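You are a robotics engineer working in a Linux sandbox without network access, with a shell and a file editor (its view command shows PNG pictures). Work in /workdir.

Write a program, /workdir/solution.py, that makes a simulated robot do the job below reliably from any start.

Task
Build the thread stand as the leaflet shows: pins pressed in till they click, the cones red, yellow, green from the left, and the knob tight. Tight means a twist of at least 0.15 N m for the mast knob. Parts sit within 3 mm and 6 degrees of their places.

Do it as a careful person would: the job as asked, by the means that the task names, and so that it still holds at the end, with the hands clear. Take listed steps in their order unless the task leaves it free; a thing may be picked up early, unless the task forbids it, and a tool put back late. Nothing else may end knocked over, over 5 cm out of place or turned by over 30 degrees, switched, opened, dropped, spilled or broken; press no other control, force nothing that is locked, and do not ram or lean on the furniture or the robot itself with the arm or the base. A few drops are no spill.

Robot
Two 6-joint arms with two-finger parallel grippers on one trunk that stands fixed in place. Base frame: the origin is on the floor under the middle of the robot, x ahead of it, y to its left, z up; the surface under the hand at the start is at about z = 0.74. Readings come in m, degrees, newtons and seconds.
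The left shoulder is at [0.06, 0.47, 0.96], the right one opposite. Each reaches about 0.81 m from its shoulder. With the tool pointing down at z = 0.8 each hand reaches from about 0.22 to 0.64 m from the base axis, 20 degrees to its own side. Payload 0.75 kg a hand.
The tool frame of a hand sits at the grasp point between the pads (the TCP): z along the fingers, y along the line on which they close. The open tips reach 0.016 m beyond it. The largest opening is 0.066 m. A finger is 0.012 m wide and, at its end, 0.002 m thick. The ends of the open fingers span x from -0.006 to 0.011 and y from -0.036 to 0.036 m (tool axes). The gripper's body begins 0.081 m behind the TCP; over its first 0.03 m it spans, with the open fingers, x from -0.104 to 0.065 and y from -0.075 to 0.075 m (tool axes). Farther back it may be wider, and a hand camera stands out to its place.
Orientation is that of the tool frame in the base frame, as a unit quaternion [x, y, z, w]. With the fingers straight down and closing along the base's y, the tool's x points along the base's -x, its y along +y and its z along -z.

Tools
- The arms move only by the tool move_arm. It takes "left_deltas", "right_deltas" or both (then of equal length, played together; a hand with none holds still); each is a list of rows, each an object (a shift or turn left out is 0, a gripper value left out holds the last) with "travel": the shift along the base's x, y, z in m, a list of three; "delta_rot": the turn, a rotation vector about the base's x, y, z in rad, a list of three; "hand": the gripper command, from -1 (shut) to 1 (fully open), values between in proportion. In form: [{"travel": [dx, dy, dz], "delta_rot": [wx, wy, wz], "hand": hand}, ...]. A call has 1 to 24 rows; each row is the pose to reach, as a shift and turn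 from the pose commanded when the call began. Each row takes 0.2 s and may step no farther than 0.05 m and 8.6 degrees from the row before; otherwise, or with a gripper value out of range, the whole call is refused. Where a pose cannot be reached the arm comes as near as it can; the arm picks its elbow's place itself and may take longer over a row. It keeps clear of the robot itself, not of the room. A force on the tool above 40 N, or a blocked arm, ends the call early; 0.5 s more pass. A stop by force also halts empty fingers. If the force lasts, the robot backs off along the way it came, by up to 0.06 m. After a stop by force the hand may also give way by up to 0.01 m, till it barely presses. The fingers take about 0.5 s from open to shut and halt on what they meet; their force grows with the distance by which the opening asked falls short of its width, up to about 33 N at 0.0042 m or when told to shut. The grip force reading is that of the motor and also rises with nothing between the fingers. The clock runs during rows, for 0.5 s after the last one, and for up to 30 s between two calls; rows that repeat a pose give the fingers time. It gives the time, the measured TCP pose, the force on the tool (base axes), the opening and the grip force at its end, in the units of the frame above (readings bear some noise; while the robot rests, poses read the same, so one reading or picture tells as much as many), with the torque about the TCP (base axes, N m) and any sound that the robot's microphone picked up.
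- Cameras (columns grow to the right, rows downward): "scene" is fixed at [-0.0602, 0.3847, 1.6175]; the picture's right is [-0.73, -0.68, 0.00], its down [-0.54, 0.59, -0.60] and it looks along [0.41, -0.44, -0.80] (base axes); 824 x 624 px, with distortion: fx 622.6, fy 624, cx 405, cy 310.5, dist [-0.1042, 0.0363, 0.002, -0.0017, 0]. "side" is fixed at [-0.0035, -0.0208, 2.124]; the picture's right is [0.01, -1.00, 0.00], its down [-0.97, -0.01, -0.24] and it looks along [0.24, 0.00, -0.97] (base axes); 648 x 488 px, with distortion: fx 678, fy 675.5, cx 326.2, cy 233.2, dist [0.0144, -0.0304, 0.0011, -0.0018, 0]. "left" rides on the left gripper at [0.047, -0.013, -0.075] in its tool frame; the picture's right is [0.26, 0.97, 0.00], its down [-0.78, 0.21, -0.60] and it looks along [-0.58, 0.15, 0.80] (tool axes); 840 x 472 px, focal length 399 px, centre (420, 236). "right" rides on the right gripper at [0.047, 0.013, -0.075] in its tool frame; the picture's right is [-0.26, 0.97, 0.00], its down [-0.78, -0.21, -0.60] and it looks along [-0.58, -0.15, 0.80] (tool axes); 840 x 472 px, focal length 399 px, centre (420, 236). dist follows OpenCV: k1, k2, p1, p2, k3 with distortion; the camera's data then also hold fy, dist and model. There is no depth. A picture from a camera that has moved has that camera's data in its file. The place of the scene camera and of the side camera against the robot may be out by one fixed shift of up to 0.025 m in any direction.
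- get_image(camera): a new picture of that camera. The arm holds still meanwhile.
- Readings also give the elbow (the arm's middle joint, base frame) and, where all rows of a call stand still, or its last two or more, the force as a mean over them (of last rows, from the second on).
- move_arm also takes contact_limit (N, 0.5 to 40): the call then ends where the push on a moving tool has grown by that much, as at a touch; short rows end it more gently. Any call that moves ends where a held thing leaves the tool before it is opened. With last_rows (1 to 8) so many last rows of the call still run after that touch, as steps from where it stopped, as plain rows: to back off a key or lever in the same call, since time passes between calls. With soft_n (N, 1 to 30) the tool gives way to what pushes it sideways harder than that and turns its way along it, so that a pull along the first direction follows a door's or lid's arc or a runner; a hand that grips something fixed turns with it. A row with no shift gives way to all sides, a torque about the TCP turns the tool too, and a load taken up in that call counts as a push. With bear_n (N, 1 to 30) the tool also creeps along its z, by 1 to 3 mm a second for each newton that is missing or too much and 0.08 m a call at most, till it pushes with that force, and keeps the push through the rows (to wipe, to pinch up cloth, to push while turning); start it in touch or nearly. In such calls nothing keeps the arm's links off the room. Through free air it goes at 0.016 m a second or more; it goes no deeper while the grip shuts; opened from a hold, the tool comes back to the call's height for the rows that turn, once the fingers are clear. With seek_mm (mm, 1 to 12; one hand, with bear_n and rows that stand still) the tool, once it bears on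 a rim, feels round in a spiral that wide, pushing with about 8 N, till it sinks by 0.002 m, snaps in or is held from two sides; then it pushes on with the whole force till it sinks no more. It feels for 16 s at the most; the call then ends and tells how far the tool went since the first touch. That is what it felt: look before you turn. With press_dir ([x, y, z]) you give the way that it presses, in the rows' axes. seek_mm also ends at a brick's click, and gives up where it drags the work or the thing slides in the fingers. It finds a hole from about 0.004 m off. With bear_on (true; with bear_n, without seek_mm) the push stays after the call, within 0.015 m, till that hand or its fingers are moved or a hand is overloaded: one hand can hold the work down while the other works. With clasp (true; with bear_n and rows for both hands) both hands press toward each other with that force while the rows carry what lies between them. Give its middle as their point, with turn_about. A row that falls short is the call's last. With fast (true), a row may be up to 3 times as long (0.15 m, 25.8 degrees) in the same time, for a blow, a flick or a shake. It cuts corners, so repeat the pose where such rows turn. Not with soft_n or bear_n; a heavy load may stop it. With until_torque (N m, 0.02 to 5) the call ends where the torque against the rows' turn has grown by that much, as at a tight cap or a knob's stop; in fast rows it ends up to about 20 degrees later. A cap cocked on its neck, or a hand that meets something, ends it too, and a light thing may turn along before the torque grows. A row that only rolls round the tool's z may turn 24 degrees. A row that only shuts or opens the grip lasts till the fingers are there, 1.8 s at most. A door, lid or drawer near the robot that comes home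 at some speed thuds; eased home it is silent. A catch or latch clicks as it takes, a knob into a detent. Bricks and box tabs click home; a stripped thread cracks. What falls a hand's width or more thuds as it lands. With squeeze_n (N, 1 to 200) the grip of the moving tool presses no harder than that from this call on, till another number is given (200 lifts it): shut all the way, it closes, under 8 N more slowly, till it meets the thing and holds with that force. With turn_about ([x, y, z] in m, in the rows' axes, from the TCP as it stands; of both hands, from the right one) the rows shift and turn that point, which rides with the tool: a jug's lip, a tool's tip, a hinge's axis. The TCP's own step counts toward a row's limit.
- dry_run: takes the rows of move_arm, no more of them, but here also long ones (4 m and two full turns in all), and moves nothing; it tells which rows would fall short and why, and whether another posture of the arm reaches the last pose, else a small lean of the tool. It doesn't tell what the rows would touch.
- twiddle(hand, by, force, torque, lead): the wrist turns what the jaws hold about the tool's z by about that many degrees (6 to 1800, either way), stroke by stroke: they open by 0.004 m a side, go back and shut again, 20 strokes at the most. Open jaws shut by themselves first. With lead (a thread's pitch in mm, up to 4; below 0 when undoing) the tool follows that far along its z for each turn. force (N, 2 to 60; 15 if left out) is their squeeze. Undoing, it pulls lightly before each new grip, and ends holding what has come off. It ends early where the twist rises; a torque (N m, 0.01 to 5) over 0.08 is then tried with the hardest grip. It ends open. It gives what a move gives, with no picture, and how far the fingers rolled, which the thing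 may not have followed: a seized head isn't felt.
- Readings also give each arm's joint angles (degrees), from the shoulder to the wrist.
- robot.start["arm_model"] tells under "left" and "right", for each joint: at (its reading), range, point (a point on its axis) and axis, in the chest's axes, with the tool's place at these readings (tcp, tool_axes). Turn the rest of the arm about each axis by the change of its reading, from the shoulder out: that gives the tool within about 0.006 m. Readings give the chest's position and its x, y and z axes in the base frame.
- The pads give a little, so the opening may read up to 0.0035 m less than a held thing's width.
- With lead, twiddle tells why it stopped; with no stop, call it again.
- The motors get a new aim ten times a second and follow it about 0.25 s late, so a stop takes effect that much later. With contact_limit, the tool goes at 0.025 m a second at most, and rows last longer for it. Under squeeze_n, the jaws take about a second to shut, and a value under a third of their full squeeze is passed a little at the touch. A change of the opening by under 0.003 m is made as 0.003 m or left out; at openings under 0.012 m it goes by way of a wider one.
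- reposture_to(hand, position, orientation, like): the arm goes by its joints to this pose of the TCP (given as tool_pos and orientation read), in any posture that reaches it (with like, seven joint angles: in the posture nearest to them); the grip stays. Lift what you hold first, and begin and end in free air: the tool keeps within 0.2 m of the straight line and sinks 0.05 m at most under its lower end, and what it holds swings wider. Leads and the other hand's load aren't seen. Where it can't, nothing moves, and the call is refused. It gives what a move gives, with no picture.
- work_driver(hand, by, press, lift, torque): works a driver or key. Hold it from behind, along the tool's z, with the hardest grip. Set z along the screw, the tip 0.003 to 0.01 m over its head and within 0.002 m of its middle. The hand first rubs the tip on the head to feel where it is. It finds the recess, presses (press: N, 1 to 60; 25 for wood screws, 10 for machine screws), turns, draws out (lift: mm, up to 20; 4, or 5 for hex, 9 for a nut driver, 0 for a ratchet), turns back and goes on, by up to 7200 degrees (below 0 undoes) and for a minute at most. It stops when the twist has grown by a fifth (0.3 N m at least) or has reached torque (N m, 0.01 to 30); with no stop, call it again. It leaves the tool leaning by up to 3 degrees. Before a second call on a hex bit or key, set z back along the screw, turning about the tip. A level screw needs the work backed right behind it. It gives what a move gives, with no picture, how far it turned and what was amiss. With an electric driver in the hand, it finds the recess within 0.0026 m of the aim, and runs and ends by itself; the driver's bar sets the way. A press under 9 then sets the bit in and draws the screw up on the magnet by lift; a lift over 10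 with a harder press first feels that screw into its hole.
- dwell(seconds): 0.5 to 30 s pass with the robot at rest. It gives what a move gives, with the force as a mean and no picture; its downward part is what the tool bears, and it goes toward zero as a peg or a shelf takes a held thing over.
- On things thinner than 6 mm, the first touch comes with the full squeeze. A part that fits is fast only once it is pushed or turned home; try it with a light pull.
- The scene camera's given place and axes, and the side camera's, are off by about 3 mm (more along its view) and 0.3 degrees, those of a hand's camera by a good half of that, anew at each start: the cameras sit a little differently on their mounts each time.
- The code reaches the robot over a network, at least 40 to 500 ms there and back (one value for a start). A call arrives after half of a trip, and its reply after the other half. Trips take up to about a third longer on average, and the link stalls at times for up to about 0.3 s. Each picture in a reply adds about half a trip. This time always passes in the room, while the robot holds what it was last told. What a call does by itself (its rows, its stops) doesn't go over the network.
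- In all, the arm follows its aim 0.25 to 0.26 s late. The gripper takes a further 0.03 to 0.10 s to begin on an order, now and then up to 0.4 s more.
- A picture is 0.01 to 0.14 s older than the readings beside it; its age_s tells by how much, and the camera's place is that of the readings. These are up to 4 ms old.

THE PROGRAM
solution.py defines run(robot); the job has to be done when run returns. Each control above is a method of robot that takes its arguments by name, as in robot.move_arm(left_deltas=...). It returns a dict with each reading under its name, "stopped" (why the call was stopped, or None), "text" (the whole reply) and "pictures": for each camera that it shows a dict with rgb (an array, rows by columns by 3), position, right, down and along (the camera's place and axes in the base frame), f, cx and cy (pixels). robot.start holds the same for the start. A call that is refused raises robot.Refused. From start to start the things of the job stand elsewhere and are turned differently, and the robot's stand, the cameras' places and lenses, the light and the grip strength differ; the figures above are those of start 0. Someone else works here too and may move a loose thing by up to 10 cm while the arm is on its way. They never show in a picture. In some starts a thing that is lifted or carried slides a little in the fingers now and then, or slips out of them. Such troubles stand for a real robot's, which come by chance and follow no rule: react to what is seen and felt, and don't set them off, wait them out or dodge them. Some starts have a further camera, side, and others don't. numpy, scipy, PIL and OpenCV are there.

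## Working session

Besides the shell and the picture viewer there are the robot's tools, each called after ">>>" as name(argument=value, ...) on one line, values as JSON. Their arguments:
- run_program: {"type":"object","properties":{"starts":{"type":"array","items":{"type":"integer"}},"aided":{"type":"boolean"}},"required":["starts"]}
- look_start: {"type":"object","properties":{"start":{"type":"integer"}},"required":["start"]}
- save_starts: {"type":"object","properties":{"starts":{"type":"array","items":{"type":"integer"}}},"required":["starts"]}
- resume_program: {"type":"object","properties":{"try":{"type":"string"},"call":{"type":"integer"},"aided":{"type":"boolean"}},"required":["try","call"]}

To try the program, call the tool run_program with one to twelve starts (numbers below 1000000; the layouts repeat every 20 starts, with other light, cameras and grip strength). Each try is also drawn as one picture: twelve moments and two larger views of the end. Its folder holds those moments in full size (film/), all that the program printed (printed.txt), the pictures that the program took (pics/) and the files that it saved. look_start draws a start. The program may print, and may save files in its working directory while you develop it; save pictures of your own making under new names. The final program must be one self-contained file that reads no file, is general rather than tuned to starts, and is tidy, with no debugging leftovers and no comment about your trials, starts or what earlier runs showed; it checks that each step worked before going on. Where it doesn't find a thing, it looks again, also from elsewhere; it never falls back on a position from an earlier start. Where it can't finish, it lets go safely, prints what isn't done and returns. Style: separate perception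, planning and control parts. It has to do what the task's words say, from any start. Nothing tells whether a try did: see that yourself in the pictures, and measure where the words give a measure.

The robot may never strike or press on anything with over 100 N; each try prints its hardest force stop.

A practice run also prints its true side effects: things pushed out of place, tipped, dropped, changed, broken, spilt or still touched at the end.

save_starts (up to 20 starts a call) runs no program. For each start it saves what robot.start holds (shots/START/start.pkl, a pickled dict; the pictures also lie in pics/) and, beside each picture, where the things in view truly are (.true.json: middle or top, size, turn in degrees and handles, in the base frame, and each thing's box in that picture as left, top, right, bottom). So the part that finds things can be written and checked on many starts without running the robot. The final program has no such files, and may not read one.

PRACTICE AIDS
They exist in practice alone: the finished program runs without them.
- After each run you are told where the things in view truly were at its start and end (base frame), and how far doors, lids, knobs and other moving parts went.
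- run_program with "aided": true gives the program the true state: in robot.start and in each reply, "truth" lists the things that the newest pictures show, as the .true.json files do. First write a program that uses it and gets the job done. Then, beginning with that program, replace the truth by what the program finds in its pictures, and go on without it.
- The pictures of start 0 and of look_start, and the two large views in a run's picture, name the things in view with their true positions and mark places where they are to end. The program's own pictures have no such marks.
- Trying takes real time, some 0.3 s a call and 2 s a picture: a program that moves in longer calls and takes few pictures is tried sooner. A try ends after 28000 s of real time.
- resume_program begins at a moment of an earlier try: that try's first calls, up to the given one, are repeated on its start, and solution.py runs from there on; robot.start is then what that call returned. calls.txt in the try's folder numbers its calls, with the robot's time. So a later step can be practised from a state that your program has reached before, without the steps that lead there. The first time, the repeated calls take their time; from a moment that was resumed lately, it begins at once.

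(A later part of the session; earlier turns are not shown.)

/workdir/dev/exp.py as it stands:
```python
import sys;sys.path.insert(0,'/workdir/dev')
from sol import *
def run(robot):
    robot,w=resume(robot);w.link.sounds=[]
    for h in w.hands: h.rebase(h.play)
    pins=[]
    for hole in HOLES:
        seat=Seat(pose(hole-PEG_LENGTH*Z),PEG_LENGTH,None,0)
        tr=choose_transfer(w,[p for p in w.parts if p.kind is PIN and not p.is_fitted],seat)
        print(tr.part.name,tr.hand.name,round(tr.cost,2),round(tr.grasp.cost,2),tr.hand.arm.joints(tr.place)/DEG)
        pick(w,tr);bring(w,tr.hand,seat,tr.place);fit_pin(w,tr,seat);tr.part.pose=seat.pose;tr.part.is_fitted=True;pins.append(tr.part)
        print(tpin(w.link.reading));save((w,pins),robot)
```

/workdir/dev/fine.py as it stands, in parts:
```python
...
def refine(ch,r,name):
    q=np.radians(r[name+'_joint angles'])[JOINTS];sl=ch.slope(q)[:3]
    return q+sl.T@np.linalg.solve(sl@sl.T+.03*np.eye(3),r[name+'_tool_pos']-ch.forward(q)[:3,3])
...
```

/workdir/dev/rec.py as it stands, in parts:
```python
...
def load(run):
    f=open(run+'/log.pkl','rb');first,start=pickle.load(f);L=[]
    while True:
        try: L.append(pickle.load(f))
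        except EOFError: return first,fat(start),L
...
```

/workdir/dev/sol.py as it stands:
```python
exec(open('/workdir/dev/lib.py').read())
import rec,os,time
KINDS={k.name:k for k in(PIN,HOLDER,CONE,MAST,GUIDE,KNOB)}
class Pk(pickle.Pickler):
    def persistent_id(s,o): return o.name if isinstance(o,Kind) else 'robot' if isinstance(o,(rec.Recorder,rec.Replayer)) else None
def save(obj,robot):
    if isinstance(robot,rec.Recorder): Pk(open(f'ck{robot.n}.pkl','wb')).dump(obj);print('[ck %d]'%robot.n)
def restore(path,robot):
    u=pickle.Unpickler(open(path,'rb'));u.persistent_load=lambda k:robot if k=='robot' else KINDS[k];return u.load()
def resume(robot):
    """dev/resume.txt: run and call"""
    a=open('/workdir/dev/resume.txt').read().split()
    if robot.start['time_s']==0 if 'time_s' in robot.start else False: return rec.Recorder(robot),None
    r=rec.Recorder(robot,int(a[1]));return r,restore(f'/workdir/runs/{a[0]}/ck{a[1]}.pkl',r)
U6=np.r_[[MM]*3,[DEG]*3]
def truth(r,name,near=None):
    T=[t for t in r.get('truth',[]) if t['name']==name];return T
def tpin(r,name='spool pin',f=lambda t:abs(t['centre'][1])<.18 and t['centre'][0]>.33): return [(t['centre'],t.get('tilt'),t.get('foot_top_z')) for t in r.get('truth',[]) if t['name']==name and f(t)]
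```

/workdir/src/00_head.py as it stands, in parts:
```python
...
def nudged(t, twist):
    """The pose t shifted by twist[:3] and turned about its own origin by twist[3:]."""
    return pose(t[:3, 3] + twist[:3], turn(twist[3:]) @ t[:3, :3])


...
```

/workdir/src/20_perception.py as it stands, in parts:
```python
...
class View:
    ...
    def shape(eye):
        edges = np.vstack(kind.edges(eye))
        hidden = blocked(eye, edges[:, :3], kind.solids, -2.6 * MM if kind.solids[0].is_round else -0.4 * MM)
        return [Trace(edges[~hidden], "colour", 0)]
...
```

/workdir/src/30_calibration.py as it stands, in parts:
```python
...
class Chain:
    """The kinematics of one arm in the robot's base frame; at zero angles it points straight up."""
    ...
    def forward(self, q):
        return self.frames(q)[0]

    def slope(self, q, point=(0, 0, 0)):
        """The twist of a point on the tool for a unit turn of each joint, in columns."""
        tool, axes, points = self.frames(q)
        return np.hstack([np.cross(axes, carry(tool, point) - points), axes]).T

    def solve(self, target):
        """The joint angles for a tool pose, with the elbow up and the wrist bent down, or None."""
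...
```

```bash
cd /workdir; cat > dev/lg.py <<'E'
import sys;sys.path.insert(0,'/workdir/dev')
from sol import *
first,start,L=rec.load(sys.argv[1]);hand=sys.argv[2];name=sys.argv[3] if len(sys.argv)>3 else 'spool pin'
for n,nm,a,r in L:
    if nm=='get_image': 
        print(n,nm,a,tpin(r,name));continue
    print(n,len(a.get(hand+'_deltas',[])),round(r['time_s'],1),r[hand+'_tool_pos'],r.get(hand+'_mean force',r[hand+'_wrist_force']),r[hand+'_width'],r['stopped'] or '',tpin(r,name))
E
python3 dev/lg.py runs/020_start0 right; python3 -c "
import cv2,numpy as np
ims=[cv2.imread(f'/workdir/runs/020_start0/s00{i}.jpg') for i in (1,2,3)]
W=max(i.shape[1] for i in ims)
cv2.imwrite('/tmp/m.png',np.vstack([cv2.copyMakeBorder(i,0,0,0,W-i.shape[1],0) for i in ims]))"
```

```text
44 2 88.4 [0.2346, -0.3762, 0.9548] [5.81, 2.68, -0.25] 0.066  []
45 13 91.8 [0.2555, -0.2287, 0.8644] [-4.1, -6.7, 1.7] 0.066  []
46 get_image {'camera': 'right'} []
47 2 93.5 [0.2563, -0.2266, 0.8642] [-2.07, -3.01, 1.35] 0.0259  []
48 2 94.6 [0.2606, -0.2242, 0.8563] [0.7, 1.5, 4.0] 0.0259  []
49 8 96.9 [0.2729, -0.231, 0.8035] [0.8, 1.7, 3.4] 0.0259  []
50 2 97.9 [0.2737, -0.2341, 0.8019] [2.4, 5.4, -1.6] 0.0259  []
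51 2 99.0 [0.2732, -0.2348, 0.8018] [3.1, 4.8, -1.4] 0.0259  []
52 2 100.3 [0.2734, -0.2348, 0.8019] [1.27, 2.06, -0.4] 0.0106  []
53 7 102.3 [0.2715, -0.2365, 0.8282] [0.3, -1.0, -7.8] 0.0106  []
54 20 107.2 [0.3587, 0.0546, 0.8259] [-9.8, -15.4, 0.5] 0.0106  [([0.352, 0.065, 0.821], 1, [0.778, 0.865])]
55 0 108.3 [0.3587, 0.0548, 0.826] [-8.83, -15.2, 0.11] 0.0106  [([0.352, 0.065, 0.821], 1, [0.778, 0.865])]
56 0 112.6 [0.3587, 0.055, 0.8261] [-7.0, -11.9, 0.2] 0.0106  [([0.352, 0.065, 0.821], 1, [0.778, 0.865])]
57 get_image {'camera': 'left'} [([0.352, 0.065, 0.821], 1, [0.778, 0.865])]
58 0 118.8 [0.3586, 0.0555, 0.826] [-4.7, -7.1, 1.4] 0.0106  [([0.352, 0.066, 0.821], 1, [0.778, 0.865])]
59 0 119.9 [0.3587, 0.0555, 0.826] [-4.3, -7.8, 0.2] 0.0106  [([0.352, 0.066, 0.821], 1, [0.778, 0.865])]
60 get_image {'camera': 'left'} [([0.352, 0.066, 0.821], 1, [0.778, 0.865])]
61 get_image {'camera': 'right'} [([0.352, 0.066, 0.821], 1, [0.778, 0.865])]
62 5 122.4 [0.3595, 0.0546, 0.8186] [0.6, 0.4, 3.2] 0.0106  [([0.353, 0.065, 0.814], 0, [0.771, 0.858])]
63 2 123.5 [0.3587, 0.0535, 0.8131] [-6.8, -11.7, 0.7] 0.0106  [([0.352, 0.064, 0.809], 1, [0.765, 0.852])]
64 2 124.6 [0.3593, 0.0551, 0.816] [0.5, 2.1, -4.8] 0.0106  [([0.353, 0.066, 0.812], 0, [0.768, 0.855])]
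65 2 125.7 [0.3606, 0.0559, 0.8152] [1.8, 2.3, 2.8] 0.0106  [([0.354, 0.066, 0.811], 0, [0.767, 0.854])]
66 2 126.8 [0.3588, 0.0549, 0.812] [-5.9, -11.8, 1.5] 0.0106  [([0.352, 0.065, 0.808], 1, [0.764, 0.851])]
67 2 127.9 [0.359, 0.0561, 0.8117] [-1.7, -2.3, 6.1] 0.0106  [([0.353, 0.067, 0.807], 2, [0.764, 0.851])]
68 2 129.0 [0.3592, 0.0562, 0.8106] [2.9, 4.6, 5.1] 0.0106  [([0.353, 0.067, 0.806], 3, [0.763, 0.85])]
69 2 130.1 [0.3594, 0.0565, 0.8103] [1.2, 2.2, 5.9] 0.0106  [([0.353, 0.067, 0.806], 3, [0.762, 0.85])]
70 2 131.1 [0.3596, 0.0564, 0.8101] [2.2, 3.3, 7.2] 0.0106  [([0.353, 0.067, 0.806], 3, [0.762, 0.85])]
71 2 132.2 [0.3595, 0.0563, 0.8101] [0.1, -1.4, -3.3] 0.0106  [([0.353, 0.067, 0.806], 3, [0.762, 0.85])]
72 5 133.9 [0.3587, 0.0555, 0.8187] [7.2, 9.7, -5.6] 0.0106  [([0.352, 0.066, 0.814], 1, [0.771, 0.858])]
73 2 134.9 [0.3566, 0.0545, 0.8142] [6.6, 12.3, -0.9] 0.0106  [([0.35, 0.065, 0.81], 1, [0.766, 0.853])]
74 2 136.0 [0.3571, 0.0548, 0.8144] [0.5, 0.7, -2.9] 0.0106  [([0.351, 0.065, 0.81], 1, [0.766, 0.854])]
75 2 137.1 [0.3589, 0.0542, 0.8147] [-3.7, -6.4, -2.8] 0.0106  [([0.353, 0.064, 0.811], 1, [0.767, 0.854])]
76 2 138.2 [0.3583, 0.055, 0.8157] [-0.7, -3.1, -2.1] 0.0106  [([0.352, 0.065, 0.811], 1, [0.768, 0.855])]
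77 2 139.2 [0.3588, 0.056, 0.8155] [-3.7, -5.6, 2.2] 0.0106  [([0.352, 0.066, 0.811], 0, [0.768, 0.855])]
78 2 140.3 [0.3596, 0.0558, 0.8141] [-0.9, -1.7, 2.7] 0.0106  [([0.353, 0.066, 0.81], 0, [0.766, 0.853])]
79 2 141.4 [0.3582, 0.0544, 0.8117] [-6.3, -10.0, 1.7] 0.0106  [([0.351, 0.065, 0.807], 1, [0.764, 0.851])]
80 2 142.5 [0.3584, 0.0545, 0.8112] [-4.1, -7.0, 4.7] 0.0106  [([0.352, 0.065, 0.807], 1, [0.763, 0.85])]
81 2 143.5 [0.3584, 0.0545, 0.811] [-3.7, -7.1, 5.1] 0.0106  [([0.352, 0.065, 0.806], 1, [0.763, 0.85])]
82 2 144.6 [0.3585, 0.0546, 0.8108] [-1.9, -5.0, 5.4] 0.0106  [([0.352, 0.065, 0.806], 1, [0.763, 0.85])]
83 2 145.7 [0.3584, 0.0545, 0.8107] [0.3, 1.8, -2.9] 0.0106  [([0.352, 0.065, 0.806], 1, [0.763, 0.85])]
84 2 146.7 [0.3584, 0.0537, 0.8126] [0.6, 0.7, -6.1] 0.0106  [([0.352, 0.064, 0.808], 1, [0.765, 0.852])]
85 2 147.8 [0.3591, 0.0532, 0.8144] [7.7, 12.1, -4.4] 0.0106  [([0.353, 0.063, 0.81], 0, [0.766, 0.853])]
86 2 148.9 [0.3592, 0.0533, 0.8149] [8.2, 12.2, -4.5] 0.0106  [([0.353, 0.063, 0.81], 0, [0.767, 0.854])]
87 2 149.9 [0.3584, 0.0536, 0.8103] [7.0, 10.4, 3.7] 0.0106  [([0.352, 0.064, 0.806], 2, [0.762, 0.85])]
88 2 151.0 [0.3581, 0.0535, 0.8094] [-5.8, -8.5, 0.9] 0.0106  [([0.352, 0.064, 0.805], 2, [0.761, 0.849])]
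89 2 152.1 [0.3581, 0.0536, 0.8094] [-9.1, -15.0, 0.6] 0.0106  [([0.352, 0.064, 0.805], 2, [0.761, 0.849])]
90 2 153.2 [0.3581, 0.0537, 0.8095] [-7.4, -12.0, 2.1] 0.0106  [([0.352, 0.064, 0.805], 2, [0.761, 0.849])]
91 2 154.3 [0.358, 0.0537, 0.8094] [-9.9, -15.5, 0.6] 0.0106  [([0.351, 0.064, 0.805], 2, [0.761, 0.849])]
92 2 155.4 [0.3565, 0.0513, 0.8069] [-5.6, -6.6, 8.6] 0.0106  [([0.35, 0.061, 0.803], 6, [0.759, 0.847])]
93 2 156.4 [0.3568, 0.051, 0.8057] [-2.0, 0.1, 21.9] 0.0106  [([0.349, 0.061, 0.801], 6, [0.757, 0.846])]
94 3 157.7 [0.3565, 0.0516, 0.8056] [-3.1, -4.8, -4.3] 0.0106  [([0.35, 0.061, 0.801], 6, [0.757, 0.846])]
95 2 159.0 [0.3565, 0.0518, 0.806] [-2.55, -3.8, -2.26] 0.0257  [([0.35, 0.061, 0.801], 6, [0.757, 0.846])]
96 9 161.4 [0.3494, 0.0425, 0.8729] [9.4, 15.8, -3.4] 0.0257  [([0.35, 0.061, 0.801], 6, [0.757, 0.846])]
97 2 162.7 [0.3489, 0.0415, 0.873] [7.0, 11.6, -3.07] 0.0655  [([0.35, 0.061, 0.801], 6, [0.757, 0.846])]
98 get_image {'camera': 'left'} [([0.35, 0.061, 0.801], 6, [0.757, 0.846])]
99 get_image {'camera': 'right'} [([0.35, 0.061, 0.801], 6, [0.757, 0.846])]
100 17 168.3 [0.2924, -0.4088, 1.1115] [6.7, 2.4, 4.9] 0.0655  [([0.35, 0.061, 0.801], 6, [0.757, 0.846])]
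101 0 169.8 [0.2922, -0.4089, 1.1113] [6.41, 2.04, 3.7] 0.0655  [([0.35, 0.061, 0.801], 6, [0.757, 0.846])]
102 0 173.4 [0.2918, -0.4093, 1.1108] [5.9, 1.2, 3.8] 0.0655  [([0.35, 0.061, 0.801], 6, [0.757, 0.846])]
103 0 175.3 [0.2916, -0.4094, 1.1105] [5.1, 1.2, 4.4] 0.0655  [([0.35, 0.061, 0.801], 6, [0.757, 0.846])]
104 0 176.4 [0.2915, -0.4095, 1.1105] [4.9, 2.1, 2.5] 0.0655  [([0.35, 0.061, 0.801], 6, [0.757, 0.846])]
105 0 177.5 [0.2914, -0.4095, 1.1104] [4.4, 0.6, 2.4] 0.0655  [([0.35, 0.061, 0.801], 6, [0.757, 0.846])]
106 0 178.5 [0.2913, -0.4096, 1.1103] [3.8, 0.6, 3.2] 0.0655  [([0.35, 0.061, 0.801], 6, [0.757, 0.846])]
107 0 179.6 [0.2911, -0.4096, 1.1101] [3.3, 1.1, 2.5] 0.0655  [([0.35, 0.061, 0.801], 6, [0.757, 0.846])]
108 0 180.7 [0.2911, -0.4097, 1.1101] [3.9, 0.7, 2.1] 0.0655  [([0.35, 0.061, 0.801], 6, [0.757, 0.846])]
```

View /tmp/m.png

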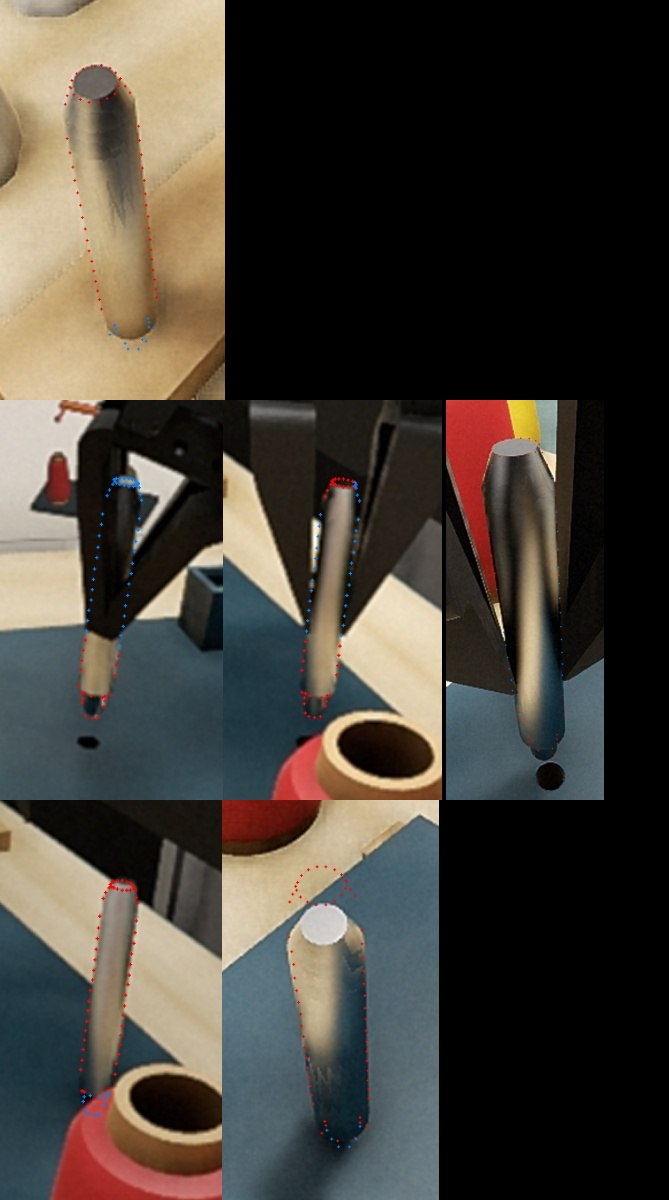

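```bash
cd /workdir; for f in dev/fine.py dev/fine2.py dev/stair.py dev/play.py dev/stiff.py; do echo "## $f"; cat $f; done; ls runs; for r in runs/01[1-9]*; do echo $r $(wc -l < $r/calls.txt); done
```

```text
## dev/fine.py
from sol import *
from scipy.spatial.transform import Rotation
def refine(ch,r,name):
    q=np.radians(r[name+'_joint angles'])[JOINTS];sl=ch.slope(q)[:3]
    return q+sl.T@np.linalg.solve(sl@sl.T+.03*np.eye(3),r[name+'_tool_pos']-ch.forward(q)[:3,3])
def series(run,name,n0=0,n1=999):
    s0=rec.load('/workdir/runs/010_start0')[1];ch=Chain(s0,name)
    f,s,L=rec.load('/workdir/runs/'+run);qp=refine(ch,s,name) if name+'_joint angles' in s else None
    for n,nm,a,r in L:
        if name+'_joint angles' not in r: continue
        q=refine(ch,r,name);rows=a.get(name+'_deltas');dc=np.zeros(6)
        if rows and qp is not None:
            row=rows[-1];dc=ch.solve(nudged(ch.forward(qp),np.r_[row.get('travel',[0,0,0]),row.get('delta_rot',[0,0,0])]))-qp
        if qp is not None and n0<=n<=n1: print(n,r['time_s'],len(rows or []),'cmd',dc/DEG,'did',(q-qp)/DEG,np.array(r[name+'_tool_pos'])*1000)
        qp=q
if __name__=='__main__':
    series('013_start0','right',62,71);print();series('017_start0','right',78,95);print();series('015_start0','left');print(); series('013_start0','left',62,70)
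## dev/fine2.py
from fine import *
s0=rec.load('/workdir/runs/010_start0')[1];ch=Chain(s0,'right')
for run,rng in (('019_start0',slice(1,44)),('018_start0',slice(105,157))):
  f,s,L=rec.load('/workdir/runs/'+run);acc=None
  for i,(n,nm,a,r) in enumerate(L):
    q=np.radians(r['right_joint angles'])[JOINTS];row=a['right_deltas'][-1]
    t=pose(r['right_tool_pos'],Rotation.from_quat(r['right_orientation']).as_matrix())
    acc=t if acc is None or i==rng.start else nudged(acc,np.r_[row['travel'],row['delta_rot']])
    if rng.start<=i<rng.stop and (run[2]=='9' or i%2): print(n,r['time_s'],(ch.solve(acc)-q)/DEG,gap(acc,t)/U6,r['right_wrist_force'])
## dev/stair.py
import pickle,numpy as np,cv2,sys
D=pickle.load(open(sys.argv[1],'rb'));DEG=np.pi/180
im=np.full((800,1500,3),255,np.uint8)
for b,js in enumerate(((0,1),(2,5),(3,4))):
    d=D[52*b:52*b+52];c=np.array([x[0] for x in d])/DEG;q=np.array([x[1] for x in d])/DEG;p=np.array([x[2] for x in d]);S=d[0][3][:3]
    use=[j for j in js if j!=5];f=np.linalg.lstsq(S[:,use],(p-p[0]).T,rcond=None)[0]/DEG
    for j in js:
        ox,oy=(j%3)*500+20,(j//3)*400+300;sc=100 if j==1 else 170
        for y,col in ((c[:,j]-c[0,j],(0,0,0)),(q[:,j]-q[0,j],(0,0,255)))+(((f[use.index(j)],(255,0,0)),) if j!=5 else ()):
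            P=np.int32(np.c_[ox+np.arange(52)*9,oy-y*sc]);cv2.polylines(im,[P],False,col,1)
            for u in P: cv2.circle(im,tuple(u),2,col,-1)
        cv2.putText(im,'j%d'%j,(ox,oy-250),0,1,(0,0,0))
cv2.imwrite('/tmp/m.png',im)
## dev/play.py
from sol import *
from scipy.optimize import least_squares
def data(runs,name):
    L=[];start=None
    for run in runs:
        f,s,l=rec.load('/workdir/runs/'+run);start=start or s;L+=l
    ch=Chain(start,name);D=[];acc=pose();q0=np.radians(start[name+'_joint angles'])[JOINTS];t0=ch.forward(q0);qp=q0
    ab=lambda a:pose(t0[:3,3]+a[:3,3],a[:3,:3]@t0[:3,:3])
    for n,nm,a,r in L:
        if nm!='move_arm': continue
        if 'bear_n' in a or n>69: break
        rows=a.get(name+'_deltas')
        if not rows: continue
        P=[acc]+[pose(acc[:3,3]+row.get('travel',np.zeros(3)),turn(np.array(row.get('delta_rot',np.zeros(3))))@acc[:3,:3]) for row in rows];acc=P[-1]
        Q=np.array([ch.solve(ab(p)) for p in P])
        # excursion back from the end of the commanded path
        way=np.zeros(6)
        for j in range(6):
            d=Q[-1,j]-Q[::-1,j];k=np.argmax(np.abs(d)>3*DEG)
            if np.abs(d[k])>3*DEG and (d[:k]*d[k]>=-1e-5).all(): way[j]=np.sign(d[k])
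        q=np.radians(r[name+'_joint angles'])[JOINTS];sl=ch.slope(q)[:3]
        q=q+sl.T@np.linalg.solve(sl@sl.T+.03*np.eye(3),r[name+'_tool_pos']-ch.forward(q)[:3,3])
        D.append((acc.copy(),q,way,ch.weight_torques(q),n,np.r_[r[name+'_wrist_force'],r[name+'_wrist_torque']]))
    return ch,q0,D
if __name__=='__main__':
  for run in('010_start0','007_start0','008_start1','008_start2','008_start7','008_start10','008_start11'):
   for name in SIDES:
    ch,q0,D=data([run],name);S=np.array([d[2] for d in D]);G=np.array([d[3] for d in D])
    def lag(x):
        t0=ch.forward(q0+x[:6]*DEG)
        return np.array([ch.solve(pose(t0[:3,3]+a[:3,3],a[:3,:3]@t0[:3,:3]))-q for a,q,*_ in D])/DEG
    def err(x):
        b=np.zeros(6);b[1:3]=x[12:14];c=np.zeros(6);c[1:3]=x[14:16]
        return (lag(x)-S*(x[6:12]+b*np.abs(G))+c*G)*np.abs(S)
    x=least_squares(lambda x:np.r_[err(x).ravel()/.07,x[:6]/1,(x[12:14]-.05)/.05,(x[14:]-.05)/.05],np.zeros(16),loss='soft_l1').x
    print(run,name[0],len(D),'x0',x[:6],'a',x[6:12],'b',x[12:14].round(3).tolist(),'sag',x[14:].round(3).tolist(),'rms',np.sqrt((err(x)**2).sum(0)/np.abs(S).sum(0)))
    if run=='010_start0' and name=='right':
        for l,s,g in zip(lag(x),S,G): print('   ',l,s,g[1:5])
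## dev/stiff.py
from sol import *
from scipy.optimize import least_squares
def data(runs,name):
    L=[];start=None
    for run in runs:
        f,s,l=rec.load('/workdir/runs/'+run);start=start or s;L+=l
    ch=Chain(start,name);D=[];acc=pose();last=np.zeros(6)
    for n,nm,a,r in L:
        if nm!='move_arm': continue
        if 'bear_n' in a: break
        rows=a.get(name+'_deltas')
        if not rows: continue
        row=rows[-1];acc=pose(acc[:3,3]+row.get('travel',np.zeros(3)),turn(np.array(row.get('delta_rot',np.zeros(3))))@acc[:3,:3])
        q=np.radians(r[name+'_joint angles'])[JOINTS];sl=ch.slope(q)[:3]
        q=q+sl.T@np.linalg.solve(sl@sl.T+.03*np.eye(3),r[name+'_tool_pos']-ch.forward(q)[:3,3])
        W=np.r_[r.get(name+'_mean force',r[name+'_wrist_force']),r[name+'_wrist_torque']]
        D.append((acc.copy(),q,ch.slope(q).T@W,ch.weight_torques(q),n))
    return ch,np.radians(start[name+'_joint angles'])[JOINTS],D
if __name__=='__main__':
  for runs,name in((['010_start0','011_start0'],'right'),(['010_start0'],'left'),(['008_start2'],'right'),(['008_start7'],'left')):
    ch,q0,D=data(runs,name)
    def lag(x):
        t0=ch.forward(q0+x[:6]*DEG)
        return np.array([ch.solve(pose(t0[:3,3]+a[:3,3],a[:3,:3]@t0[:3,:3]))-q for a,q,*_ in D])/DEG
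    tau=np.array([d[2] for d in D]);G=np.array([d[3] for d in D])
    def res(x): return np.r_[((lag(x)+tau*x[6:12]+G*x[12:18])/[.05,.05,.05,.1,.1,.1]).ravel(),x[:6],x[12:]]
    s=least_squares(res,np.zeros(18),loss='soft_l1');x=s.x
    print(runs,name,len(D),'x0',x[:6],'\n deg/Nm',np.round(x[6:12],3).tolist(),'Nm/rad',1/x[6:12]/DEG,'\n sag',np.round(x[12:],3).tolist(),'\n rms',(lag(x)+tau*x[6:12]+G*x[12:]).std(0),'lag sd',lag(x).std(0),'tau sd',tau.std(0))
    if len(runs)>1:
        for l,t,g,d in list(zip(lag(x),tau,G,D))[-26:]: print(d[4],l,t,g[1:3])
002_start2
003_start0
005_start0
005_start2
006_start0
007_start0
008_start1
008_start10
008_start11
008_start2
008_start7
009_start0
010_start0
011_start0
012_start0
013_start0
014_start0
015_start0
016_start0
017_start0
018_start0
019_start0
020_start0
runs/011_start0 83
runs/012_start0 67
runs/013_start0 90
runs/014_start0 93
runs/015_start0 91
runs/016_start0 90
runs/017_start0 102
runs/018_start0 218
runs/019_start0 104
```

```bash
cd /workdir; cat > dev/fine3.py <<'E'
import sys;sys.path.insert(0,'/workdir/dev')
from fine import *
s0=rec.load('/workdir/runs/010_start0')[1];ch=Chain(s0,'right')
G=np.array([1.33,.216,.252,5.5,1.55,5.5])
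f,s,L=rec.load('/workdir/runs/'+sys.argv[1]);acc=None;n0,n1=int(sys.argv[2]),int(sys.argv[3])
for n,nm,a,r in L:
    if nm!='move_arm' or 'right_deltas' not in a or not n0<=n<=n1: continue
    q=refine(ch,r,'right');row=a['right_deltas'][-1]
    W=np.r_[r.get('right_mean force',r['right_wrist_force']),r['right_wrist_torque']];lag=-(ch.slope(q).T@W)*G
    if acc is None: acc=ch.forward(q+lag*DEG);q0=q
    else: acc=nudged(acc,np.r_[row.get('travel',[0,0,0]),row.get('delta_rot',[0,0,0])])
    c=ch.solve(acc)
    print(n,'cmd',(c-q0)/DEG,'q',(q-q0)/DEG,'lagF',lag,'err',(q-c)/DEG+lag)
E
python3 dev/fine3.py 020_start0 62 95
```

```text
62 cmd [ 0.29  0.38  0.25 -0.32 -0.   -0.27] q [0. 0. 0. 0. 0. 0.] lagF [ 0.29  0.38  0.25 -0.32 -0.   -0.27] err [ 0.  0.  0. -0. -0.  0.]
63 cmd [ 0.15  0.7  -0.1   0.17 -0.12 -0.24] q [ 0.01  0.54 -0.02  0.    0.01  0.  ] lagF [-0.06 -0.35 -0.92 -0.05 -4.11 -0.17] err [-0.2  -0.51 -0.84 -0.22 -3.98  0.07]
64 cmd [ 0.16 -1.23  0.05  0.18 -0.21 -0.2 ] q [ 0.03  0.56 -0.63  0.01  0.39  0.4 ] lagF [-0.5  -0.57 -0.27 -0.41  0.21  0.04] err [-0.63  1.22 -0.95 -0.58  0.81  0.64]
65 cmd [ 0.19  0.73  0.21 -0.3  -0.55 -0.61] q [ 0.03  0.52 -0.31 -0.19 -0.42  0.2 ] lagF [ 0.39  0.43  0.41 -0.36  0.87 -0.36] err [ 0.23  0.22 -0.11 -0.26  1.    0.45]
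66 cmd [ 0.18  1.04 -0.31  0.16  0.01 -0.64] q [ 0.12  0.99 -0.7  -0.19  0.3   0.1 ] lagF [ 0.54 -0.18 -0.76  1.35 -3.58  0.23] err [ 0.48 -0.23 -1.16  1.   -3.29  0.97]
67 cmd [ 0.28  1.12  0.46 -0.4  -1.23 -0.12] q [ 0.25  1.03 -0.68 -0.49 -0.1   0.2 ] lagF [-0.26  0.62  0.2  -0.99 -1.1  -0.24] err [-0.29  0.52 -0.94 -1.08  0.04  0.08]
68 cmd [ 0.13  1.02  0.8   0.14 -1.45 -0.09] q [ 0.24  1.06 -0.49 -0.49 -0.48  0.5 ] lagF [0.15 0.76 0.72 0.34 1.42 0.22] err [ 0.26  0.81 -0.57 -0.28  2.39  0.81]
69 cmd [ 0.08  0.93  1.2   0.19 -1.73 -0.43] q [ 0.24  1.06 -0.41 -0.49 -0.69  0.5 ] lagF [-0.09  0.76  0.56  0.27  0.47  0.25] err [ 0.07  0.88 -1.05 -0.41  1.51  1.18]
70 cmd [ 0.02  1.02  1.08  0.26 -1.39 -0.47] q [ 0.15  1.08 -0.41 -0.21 -0.7   0.3 ] lagF [0.16 1.   0.8  0.53 1.19 0.33] err [ 0.29  1.06 -0.68  0.05  1.88  1.11]
71 cmd [ 0.17 -0.21  0.58  0.09 -0.94 -0.33] q [ 0.15  1.08 -0.43 -0.21 -0.62  0.3 ] lagF [ 0.63 -0.38 -0.25  1.03  0.1   0.12] err [ 0.61  0.91 -1.26  0.72  0.43  0.75]
72 cmd [ 0.34 -1.85  0.34 -0.18  0.26 -0.04] q [ 0.22  0.38 -0.82 -0.39  0.79  0.5 ] lagF [ 1.14 -0.32  0.42  1.7   3.55  0.26] err [ 1.02  1.9  -0.74  1.48  4.07  0.8 ]
73 cmd [ 0.21 -0.87  1.49  0.29 -0.76 -0.44] q [ 0.2   0.31  0.21  0.1  -0.09  0.4 ] lagF [-0.26  0.26  0.85 -0.12  3.72  0.1 ] err [-0.27  1.44 -0.42 -0.32  4.39  0.93]
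74 cmd [ 0.2  -0.98  0.82 -0.29 -0.68 -0.05] q [ 0.21  0.31  0.2   0.   -0.21  0.4 ] lagF [ 0.1  -0.35 -0.18 -0.1   0.08 -0.16] err [ 0.11  0.93 -0.8   0.19  0.55  0.28]
75 cmd [ 0.2  -0.98  0.79 -0.45 -0.8  -0.  ] q [ 0.23  0.32  0.1  -0.69 -0.2   0.5 ] lagF [-0.01 -0.55 -0.7  -0.2  -2.05 -0.15] err [ 0.02  0.76 -1.39 -0.45 -1.46  0.35]
76 cmd [ 0.22 -0.97  0.73  0.06 -0.57  0.04] q [ 0.2   0.29 -0.02 -0.3  -0.11  0.8 ] lagF [ 0.74 -0.36 -0.38  1.61 -1.    0.14] err [ 0.73  0.9  -1.13  1.25 -0.54  0.9 ]
77 cmd [ 0.2   0.23  0.95 -0.35 -1.08 -0.44] q [ 0.24  0.35 -0.05 -0.39 -0.43  0.4 ] lagF [-0.28  0.02 -0.36 -0.98 -2.28 -0.49] err [-0.25  0.14 -1.36 -1.02 -1.63  0.35]
78 cmd [ 0.23  0.44  0.85 -0.43 -1.01 -0.  ] q [ 0.2   0.48 -0.03 -0.5  -0.62  0.4 ] lagF [ 0.07  0.25  0.04 -0.41 -0.69 -0.23] err [ 0.04  0.29 -0.84 -0.48 -0.31  0.17]
79 cmd [ 0.19  0.6   0.8   0.12 -0.56 -0.02] q [ 0.19  0.63  0.08 -0.3  -0.33  0.6 ] lagF [-0.48 -0.09 -0.63  0.46 -2.98  0.43] err [-0.48 -0.07 -1.34  0.04 -2.75  1.06]
80 cmd [ 0.18  0.81  0.84  0.15 -1.14 -0.45] q [ 0.11  0.69  0.07 -0.1  -0.42  0.2 ] lagF [-0.14  0.29 -0.26  0.45 -2.56  0.26] err [-0.2   0.17 -1.03  0.2  -1.85  0.91]
81 cmd [ 0.11  0.92  0.76  0.28 -1.17 -0.4 ] q [ 0.11  0.71  0.07 -0.1  -0.43  0.1 ] lagF [ 0.24  0.32 -0.25  0.88 -2.69  0.05] err [ 0.24  0.11 -0.93  0.51 -1.94  0.55]
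82 cmd [ 0.11  0.97  0.68  0.29 -1.18 -0.21] q [ 0.11  0.74  0.07 -0.1  -0.51  0.4 ] lagF [ 0.58  0.45 -0.02  1.09 -1.81  0.31] err [ 0.58  0.22 -0.64  0.7  -1.13  0.92]
83 cmd [ 0.11 -0.33  0.69  0.05 -0.59 -0.26] q [ 0.11  0.76  0.05 -0.09 -0.43  0.4 ] lagF [-0.52 -0.25 -0.04 -0.15  0.81  0.2 ] err [-0.51  0.84 -0.69 -0.3   0.97  0.86]
84 cmd [ 0.11 -1.73  0.78 -0.5   0.09 -0.02] q [ 0.21  0.77 -0.45 -0.6   0.47  0.5 ] lagF [ 0.18 -0.69 -0.36 -0.28  0.39 -0.23] err [ 0.28  1.81 -1.58 -0.37  0.78  0.29]
85 cmd [-0.07 -1.89  0.97  0.16 -0.27 -0.55] q [-0.01  0.58 -0.42 -0.1   0.59  0.  ] lagF [ 0.49 -0.19  0.58  0.91  3.6   0.23] err [ 0.56  2.29 -0.81  0.64  4.46  0.78]
86 cmd [ 0.02 -2.02  1.14  0.31 -0.47 -0.31] q [-0.01  0.55 -0.43 -0.1   0.59  0.4 ] lagF [ 0.81 -0.18  0.6   0.87  3.74  0.1 ] err [ 0.78  2.39 -0.97  0.45  4.8   0.81]
87 cmd [ 0.02 -0.1   1.46  0.35 -1.16 -0.78] q [ 0.04  0.49  0.67  0.01 -0.92  0.  ] lagF [0.73 0.83 1.14 0.98 3.6  0.12] err [0.76 1.41 0.35 0.65 3.84 0.9 ]
88 cmd [ 0.07  0.07  1.43 -0.27 -1.77 -0.25] q [ 0.19  0.41  1.01 -0.4  -1.3   0.6 ] lagF [-0.64 -0.17 -0.61 -1.03 -2.68 -0.16] err [-0.52  0.17 -1.03 -1.16 -2.21  0.7 ]
89 cmd [-0.04  0.32  1.06  0.14 -1.59 -0.63] q [ 0.19  0.44  0.97 -0.4  -1.3   0.7 ] lagF [-0.38 -0.45 -1.17  0.18 -4.94  0.05] err [-0.14 -0.33 -1.26 -0.36 -4.65  1.38]
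90 cmd [-0.07  0.62  0.75 -0.13 -1.43 -0.68] q [ 0.13  0.46  0.91 -0.19 -1.27  0.  ] lagF [-0.41 -0.15 -0.81  0.28 -3.89  0.19] err [-0.21 -0.32 -0.65  0.22 -3.74  0.87]
91 cmd [ 0.08  0.73  0.49 -0.47 -1.16 -0.08] q [ 0.27  0.47  0.88 -0.61 -1.2   0.5 ] lagF [-0.74 -0.47 -1.22 -1.03 -5.15 -0.12] err [-0.56 -0.73 -0.83 -1.17 -5.2   0.45]
92 cmd [-0.16  2.07  1.14 -0.32  0.4  -0.53] q [ 0.23  0.96  0.26 -0.49  0.18  0.4 ] lagF [-1.31  0.93  0.2  -1.1  -1.35  0.3 ] err [-0.92 -0.18 -0.68 -1.27 -1.57  1.24]
93 cmd [-0.27  3.36  2.3  -0.5  -0.2  -0.68] q [ 0.19  1.01  0.39 -0.5  -0.02  0.3 ] lagF [-1.4   2.77  1.68 -2.13  0.8  -0.06] err [-0.94  0.42 -0.23 -2.13  0.98  0.92]
94 cmd [ 0.01 -0.12  0.67  0.02 -0.78 -0.49] q [ 0.17  0.99  0.47 -0.21 -0.22  0.  ] lagF [-0.31 -0.72 -0.74  0.19 -1.82  0.27] err [-0.15  0.39 -0.94 -0.03 -1.26  0.76]
95 cmd [ 0.01 -0.12  0.67  0.02 -0.78 -0.49] q [ 0.15  0.97  0.45 -0.11 -0.23  0.  ] lagF [-0.32 -0.48 -0.56  0.37 -1.8   0.26] err [-0.18  0.6  -0.78  0.24 -1.24  0.75]
```

```bash
cd /workdir; cat runs/018_start0/solution.py | head -5; ls runs/018_start0 runs/019_start0; cat > dev/fine4.py <<'E'
import sys;sys.path.insert(0,'/workdir/dev')
from fine import *
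s0=rec.load('/workdir/runs/010_start0')[1];ch=Chain(s0,'right')
f,s,L=rec.load('/workdir/runs/'+sys.argv[1]);acc=None;n0,n1=int(sys.argv[2]),int(sys.argv[3]);st=int(sys.argv[4])
for n,nm,a,r in L:
    if nm!='move_arm' or 'right_deltas' not in a or not n0<=n<=n1: continue
    q=refine(ch,r,'right');row=a['right_deltas'][-1]
    if acc is None: acc=ch.forward(q);q0=q;print(q/DEG)
    else: acc=nudged(acc,np.r_[row.get('travel',[0,0,0]),row.get('delta_rot',[0,0,0])])
    c=ch.solve(acc)
    if n%st==0: print(n,len(a['right_deltas']),'cmd',(c-q0)/DEG,'q',(q-q0)/DEG,r['right_wrist_force'],r['right_wrist_torque'])
E
python3 dev/fine4.py 018_start0 62 113 2; python3 - <<'E'
import sys;sys.path.insert(0,'/workdir/dev')
from sol import *
f,s,L=rec.load('/workdir/runs/020_start0')
for n,nm,a,r in L:
    if n in(64,84): print(a);print(r['text'])
E
```

```text
exec(open('/workdir/dev/exp.py').read())
runs/018_start0:
D.pkl
calls.txt
film
film.png
log.pkl
pics
printed.txt
solution.py

runs/019_start0:
calls.txt
film
film.png
log.pkl
pics
printed.txt
solution.py
[49.1  31.59 85.32  3.   66.22  6.8 ]
62 6 cmd [ 0.  0. -0.  0. -0.  0.] q [0. 0. 0. 0. 0. 0.] [0.2, -0.6, -5.5] [0.2, -0.2, 0.02]
64 2 cmd [ 0.12  0.21 -0.02 -0.    0.    0.  ] q [ 0.03 -0.07 -0.11  0.01 -0.02  0.  ] [6.2, 4.9, -3.7] [-0.2, 0.1, 0.06]
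66 2 cmd [ 0.24  0.43 -0.04 -0.    0.01  0.  ] q [ 0.01 -0.13 -0.12  0.2   0.    0.  ] [-1.2, -1.9, -4.2] [0.15, -0.25, 0.03]
68 2 cmd [ 0.37  0.64 -0.05 -0.    0.01  0.01] q [ 0.31 -0.15 -0.21  0.    0.07  0.  ] [-2.2, -2.5, -2.1] [0.01, 0.08, -0.03]
70 2 cmd [ 0.49  0.85 -0.07 -0.    0.02  0.01] q [ 0.4 -0.2 -0.2  0.  -0.1  0. ] [0.5, 0.5, -1.2] [-0.15, 0.22, 0.01]
72 2 cmd [ 0.61  1.06 -0.09 -0.    0.02  0.01] q [ 0.58 -0.17 -0.24 -0.11 -0.14  0.3 ] [0.0, -0.6, -0.3] [-0.07, 0.15, -0.01]
74 2 cmd [ 0.73  1.28 -0.11 -0.    0.03  0.01] q [ 0.78 -0.19 -0.24 -0.21 -0.13  0.3 ] [-3.9, -5.9, 0.7] [0.16, -0.03, -0.07]
76 2 cmd [ 0.85  1.49 -0.12 -0.    0.04  0.02] q [ 0.79 -0.16 -0.29 -0.2  -0.11  0.3 ] [-1.9, -3.0, 1.2] [-0.01, 0.11, -0.01]
78 2 cmd [ 0.97  1.7  -0.14 -0.    0.04  0.02] q [ 0.96  0.12 -0.32 -0.18 -0.02  0.3 ] [-4.9, -6.3, 0.6] [0.26, -0.13, -0.05]
80 2 cmd [ 1.1   1.91 -0.16 -0.    0.05  0.02] q [ 1.15  0.19 -0.31 -0.18  0.    0.3 ] [0.2, -0.7, 3.1] [-0.12, 0.19, -0.03]
82 2 cmd [ 1.22  2.13 -0.18 -0.    0.05  0.02] q [ 1.21  0.21 -0.23 -0.2  -0.32  0.3 ] [2.4, 1.2, 2.5] [-0.2, 0.19, 0.04]
84 2 cmd [ 1.34  2.34 -0.2  -0.    0.06  0.02] q [ 1.29  0.7  -0.22 -0.2  -0.21  0.3 ] [-6.1, -7.3, 2.0] [0.21, -0.12, -0.09]
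86 2 cmd [ 1.22  2.13 -0.18 -0.    0.05  0.02] q [ 1.35  0.85 -0.3  -0.08 -0.32  0.3 ] [4.6, 6.2, 0.4] [-0.24, 0.13, 0.02]
88 2 cmd [ 1.1   1.91 -0.16 -0.    0.05  0.02] q [ 1.32  0.83 -0.26  0.01 -0.35  0.2 ] [0.7, 0.2, -1.3] [0.09, -0.19, -0.02]
90 2 cmd [ 0.97  1.7  -0.14 -0.    0.04  0.02] q [ 1.28  0.8  -0.32 -0.01  0.09  0.1 ] [-1.0, -2.5, -1.6] [0.14, -0.2, 0.04]
92 2 cmd [ 0.85  1.49 -0.12 -0.    0.04  0.02] q [ 1.07  0.82 -0.4   0.09  0.29  0.1 ] [0.4, 1.3, -2.7] [-0.1, -0.02, 0.05]
94 2 cmd [ 0.73  1.28 -0.11 -0.    0.03  0.01] q [ 0.97  0.75 -0.39  0.09  0.28  0.1 ] [-0.6, 1.1, -3.0] [-0.05, -0.07, 0.02]
96 2 cmd [ 0.61  1.06 -0.09 -0.    0.02  0.01] q [ 0.78  0.71 -0.41 -0.11 -0.02  0.1 ] [5.2, 5.5, -4.4] [0.04, 0.11, -0.01]
98 2 cmd [ 0.49  0.85 -0.07 -0.    0.02  0.01] q [ 0.77  0.68 -0.42 -0.11 -0.    0.1 ] [4.4, 5.3, -4.6] [0.16, -0.06, -0.05]
100 2 cmd [ 0.37  0.64 -0.05 -0.    0.01  0.01] q [ 0.47  0.42 -0.29 -0.11 -0.3   0.1 ] [7.6, 9.5, -3.5] [0.01, -0.06, 0.04]
102 2 cmd [ 0.24  0.43 -0.04 -0.    0.01  0.  ] q [ 0.44  0.21 -0.25 -0.08 -0.04  0.1 ] [3.5, 3.8, -5.6] [0.17, -0.25, 0.03]
104 2 cmd [ 0.12  0.21 -0.02 -0.    0.    0.  ] q [ 0.34  0.2  -0.32 -0.02  0.14  0.1 ] [2.0, 1.5, -5.2] [0.14, -0.19, -0.01]
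106 2 cmd [-0.  0. -0.  0.  0.  0.] q [ 0.09  0.01 -0.31 -0.    0.18  0.1 ] [0.7, 1.1, -5.8] [0.19, -0.22, 0.03]
108 2 cmd [-0.12 -0.21  0.02  0.   -0.   -0.  ] q [ 0.01 -0.47 -0.3   0.1  -0.12 -0.1 ] [7.8, 9.8, -3.1] [-0.12, 0.06, 0.03]
110 2 cmd [-0.24 -0.43  0.04  0.   -0.01 -0.  ] q [-0.05 -0.54 -0.3   0.08 -0.13 -0.2 ] [4.0, 5.1, -3.8] [0.06, -0.15, 0.03]
112 2 cmd [-0.37 -0.64  0.05  0.   -0.01 -0.01] q [-0.14 -0.59 -0.29 -0.01 -0.1   0.1 ] [4.6, 5.9, -3.6] [-0.15, 0.04, 0.04]
{'right_deltas': [{'travel': [0.0020280354007570778, 0.003726852177233092, 0.01952452043456665], 'delta_rot': [0.028273887283172434, -0.016217784135079044, -0.0006227482488650727]}, {'travel': [0.0020280354007570778, 0.003726852177233092, 0.01952452043456665], 'delta_rot': [0.028273887283172434, -0.016217784135079044, -0.0006227482488650727]}]}
time_s: 124.6
left_tool_pos: [0.4702, 0.2215, 0.9225]
left_orientation: [0.894, 0.366, -0.233, 0.107]
left_wrist_force: [-6.1, 2.5, 1.1]
left_wrist_torque: [0.02, 0.2, -0.09]
left_width: 0.066
left_gripper_force: 0.1
left_joint angles: [20.2, 34.6, 0.0, 70.3, 27.2, 87.9, -119.4]
left_elbow: [0.266, 0.394, 1.173]
right_tool_pos: [0.3593, 0.0551, 0.816]
right_orientation: [-0.464, 0.879, 0.075, 0.082]
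right_wrist_force: [0.5, 2.1, -4.8]
right_wrist_torque: [-0.05, 0.03, 0.01]
right_width: 0.0106
right_gripper_force: 32.6
right_joint angles: [59.5, 52.3, 0.0, 54.3, 2.7, 61.0, 2.7]
right_elbow: [0.199, -0.234, 1.0961]
right joints allow a turn about the tool's z of: [170.0, -170.0]
chest position: [0.0001, 0.0001, 0.9601]
chest axes: [[1.0, 0.0, 0.0], [0.0, 1.0, 0.0], [0.0, 0.0, 1.0]]
{'right_deltas': [{'travel': [0.0016644706400968379, -0.00031154015267349094, 0.013637267450830048], 'delta_rot': [0.005374519368132201, -0.012604575227363848, -0.0008061971001072807]}, {'travel': [0.0016644706400968379, -0.00031154015267349094, 0.013637267450830048], 'delta_rot': [0.005374519368132201, -0.012604575227363848, -0.0008061971001072807]}]}
time_s: 146.7
left_tool_pos: [0.4711, 0.2213, 0.9213]
left_orientation: [0.894, 0.367, -0.233, 0.107]
left_wrist_force: [-2.0, 1.6, 1.2]
left_wrist_torque: [0.0, 0.05, -0.01]
left_width: 0.066
left_gripper_force: 0.1
left_joint angles: [20.2, 34.8, 0.0, 70.2, 27.2, 87.7, -119.4]
left_elbow: [0.267, 0.394, 1.1719]
right_tool_pos: [0.3584, 0.0537, 0.8126]
right_orientation: [-0.467, 0.878, 0.069, 0.08]
right_wrist_force: [0.6, 0.7, -6.1]
right_wrist_torque: [0.34, -0.07, -0.03]
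right_width: 0.0106
right_gripper_force: 33.1
right_joint angles: [59.7, 52.5, 0.0, 54.5, 2.1, 61.1, 2.8]
right_elbow: [0.1981, -0.2329, 1.096]
right joints allow a turn about the tool's z of: [170.0, -170.0]
chest position: [0.0001, 0.0001, 0.9601]
chest axes: [[1.0, 0.0, 0.0], [0.0, 1.0, 0.0], [0.0, 0.0, 1.0]]
```

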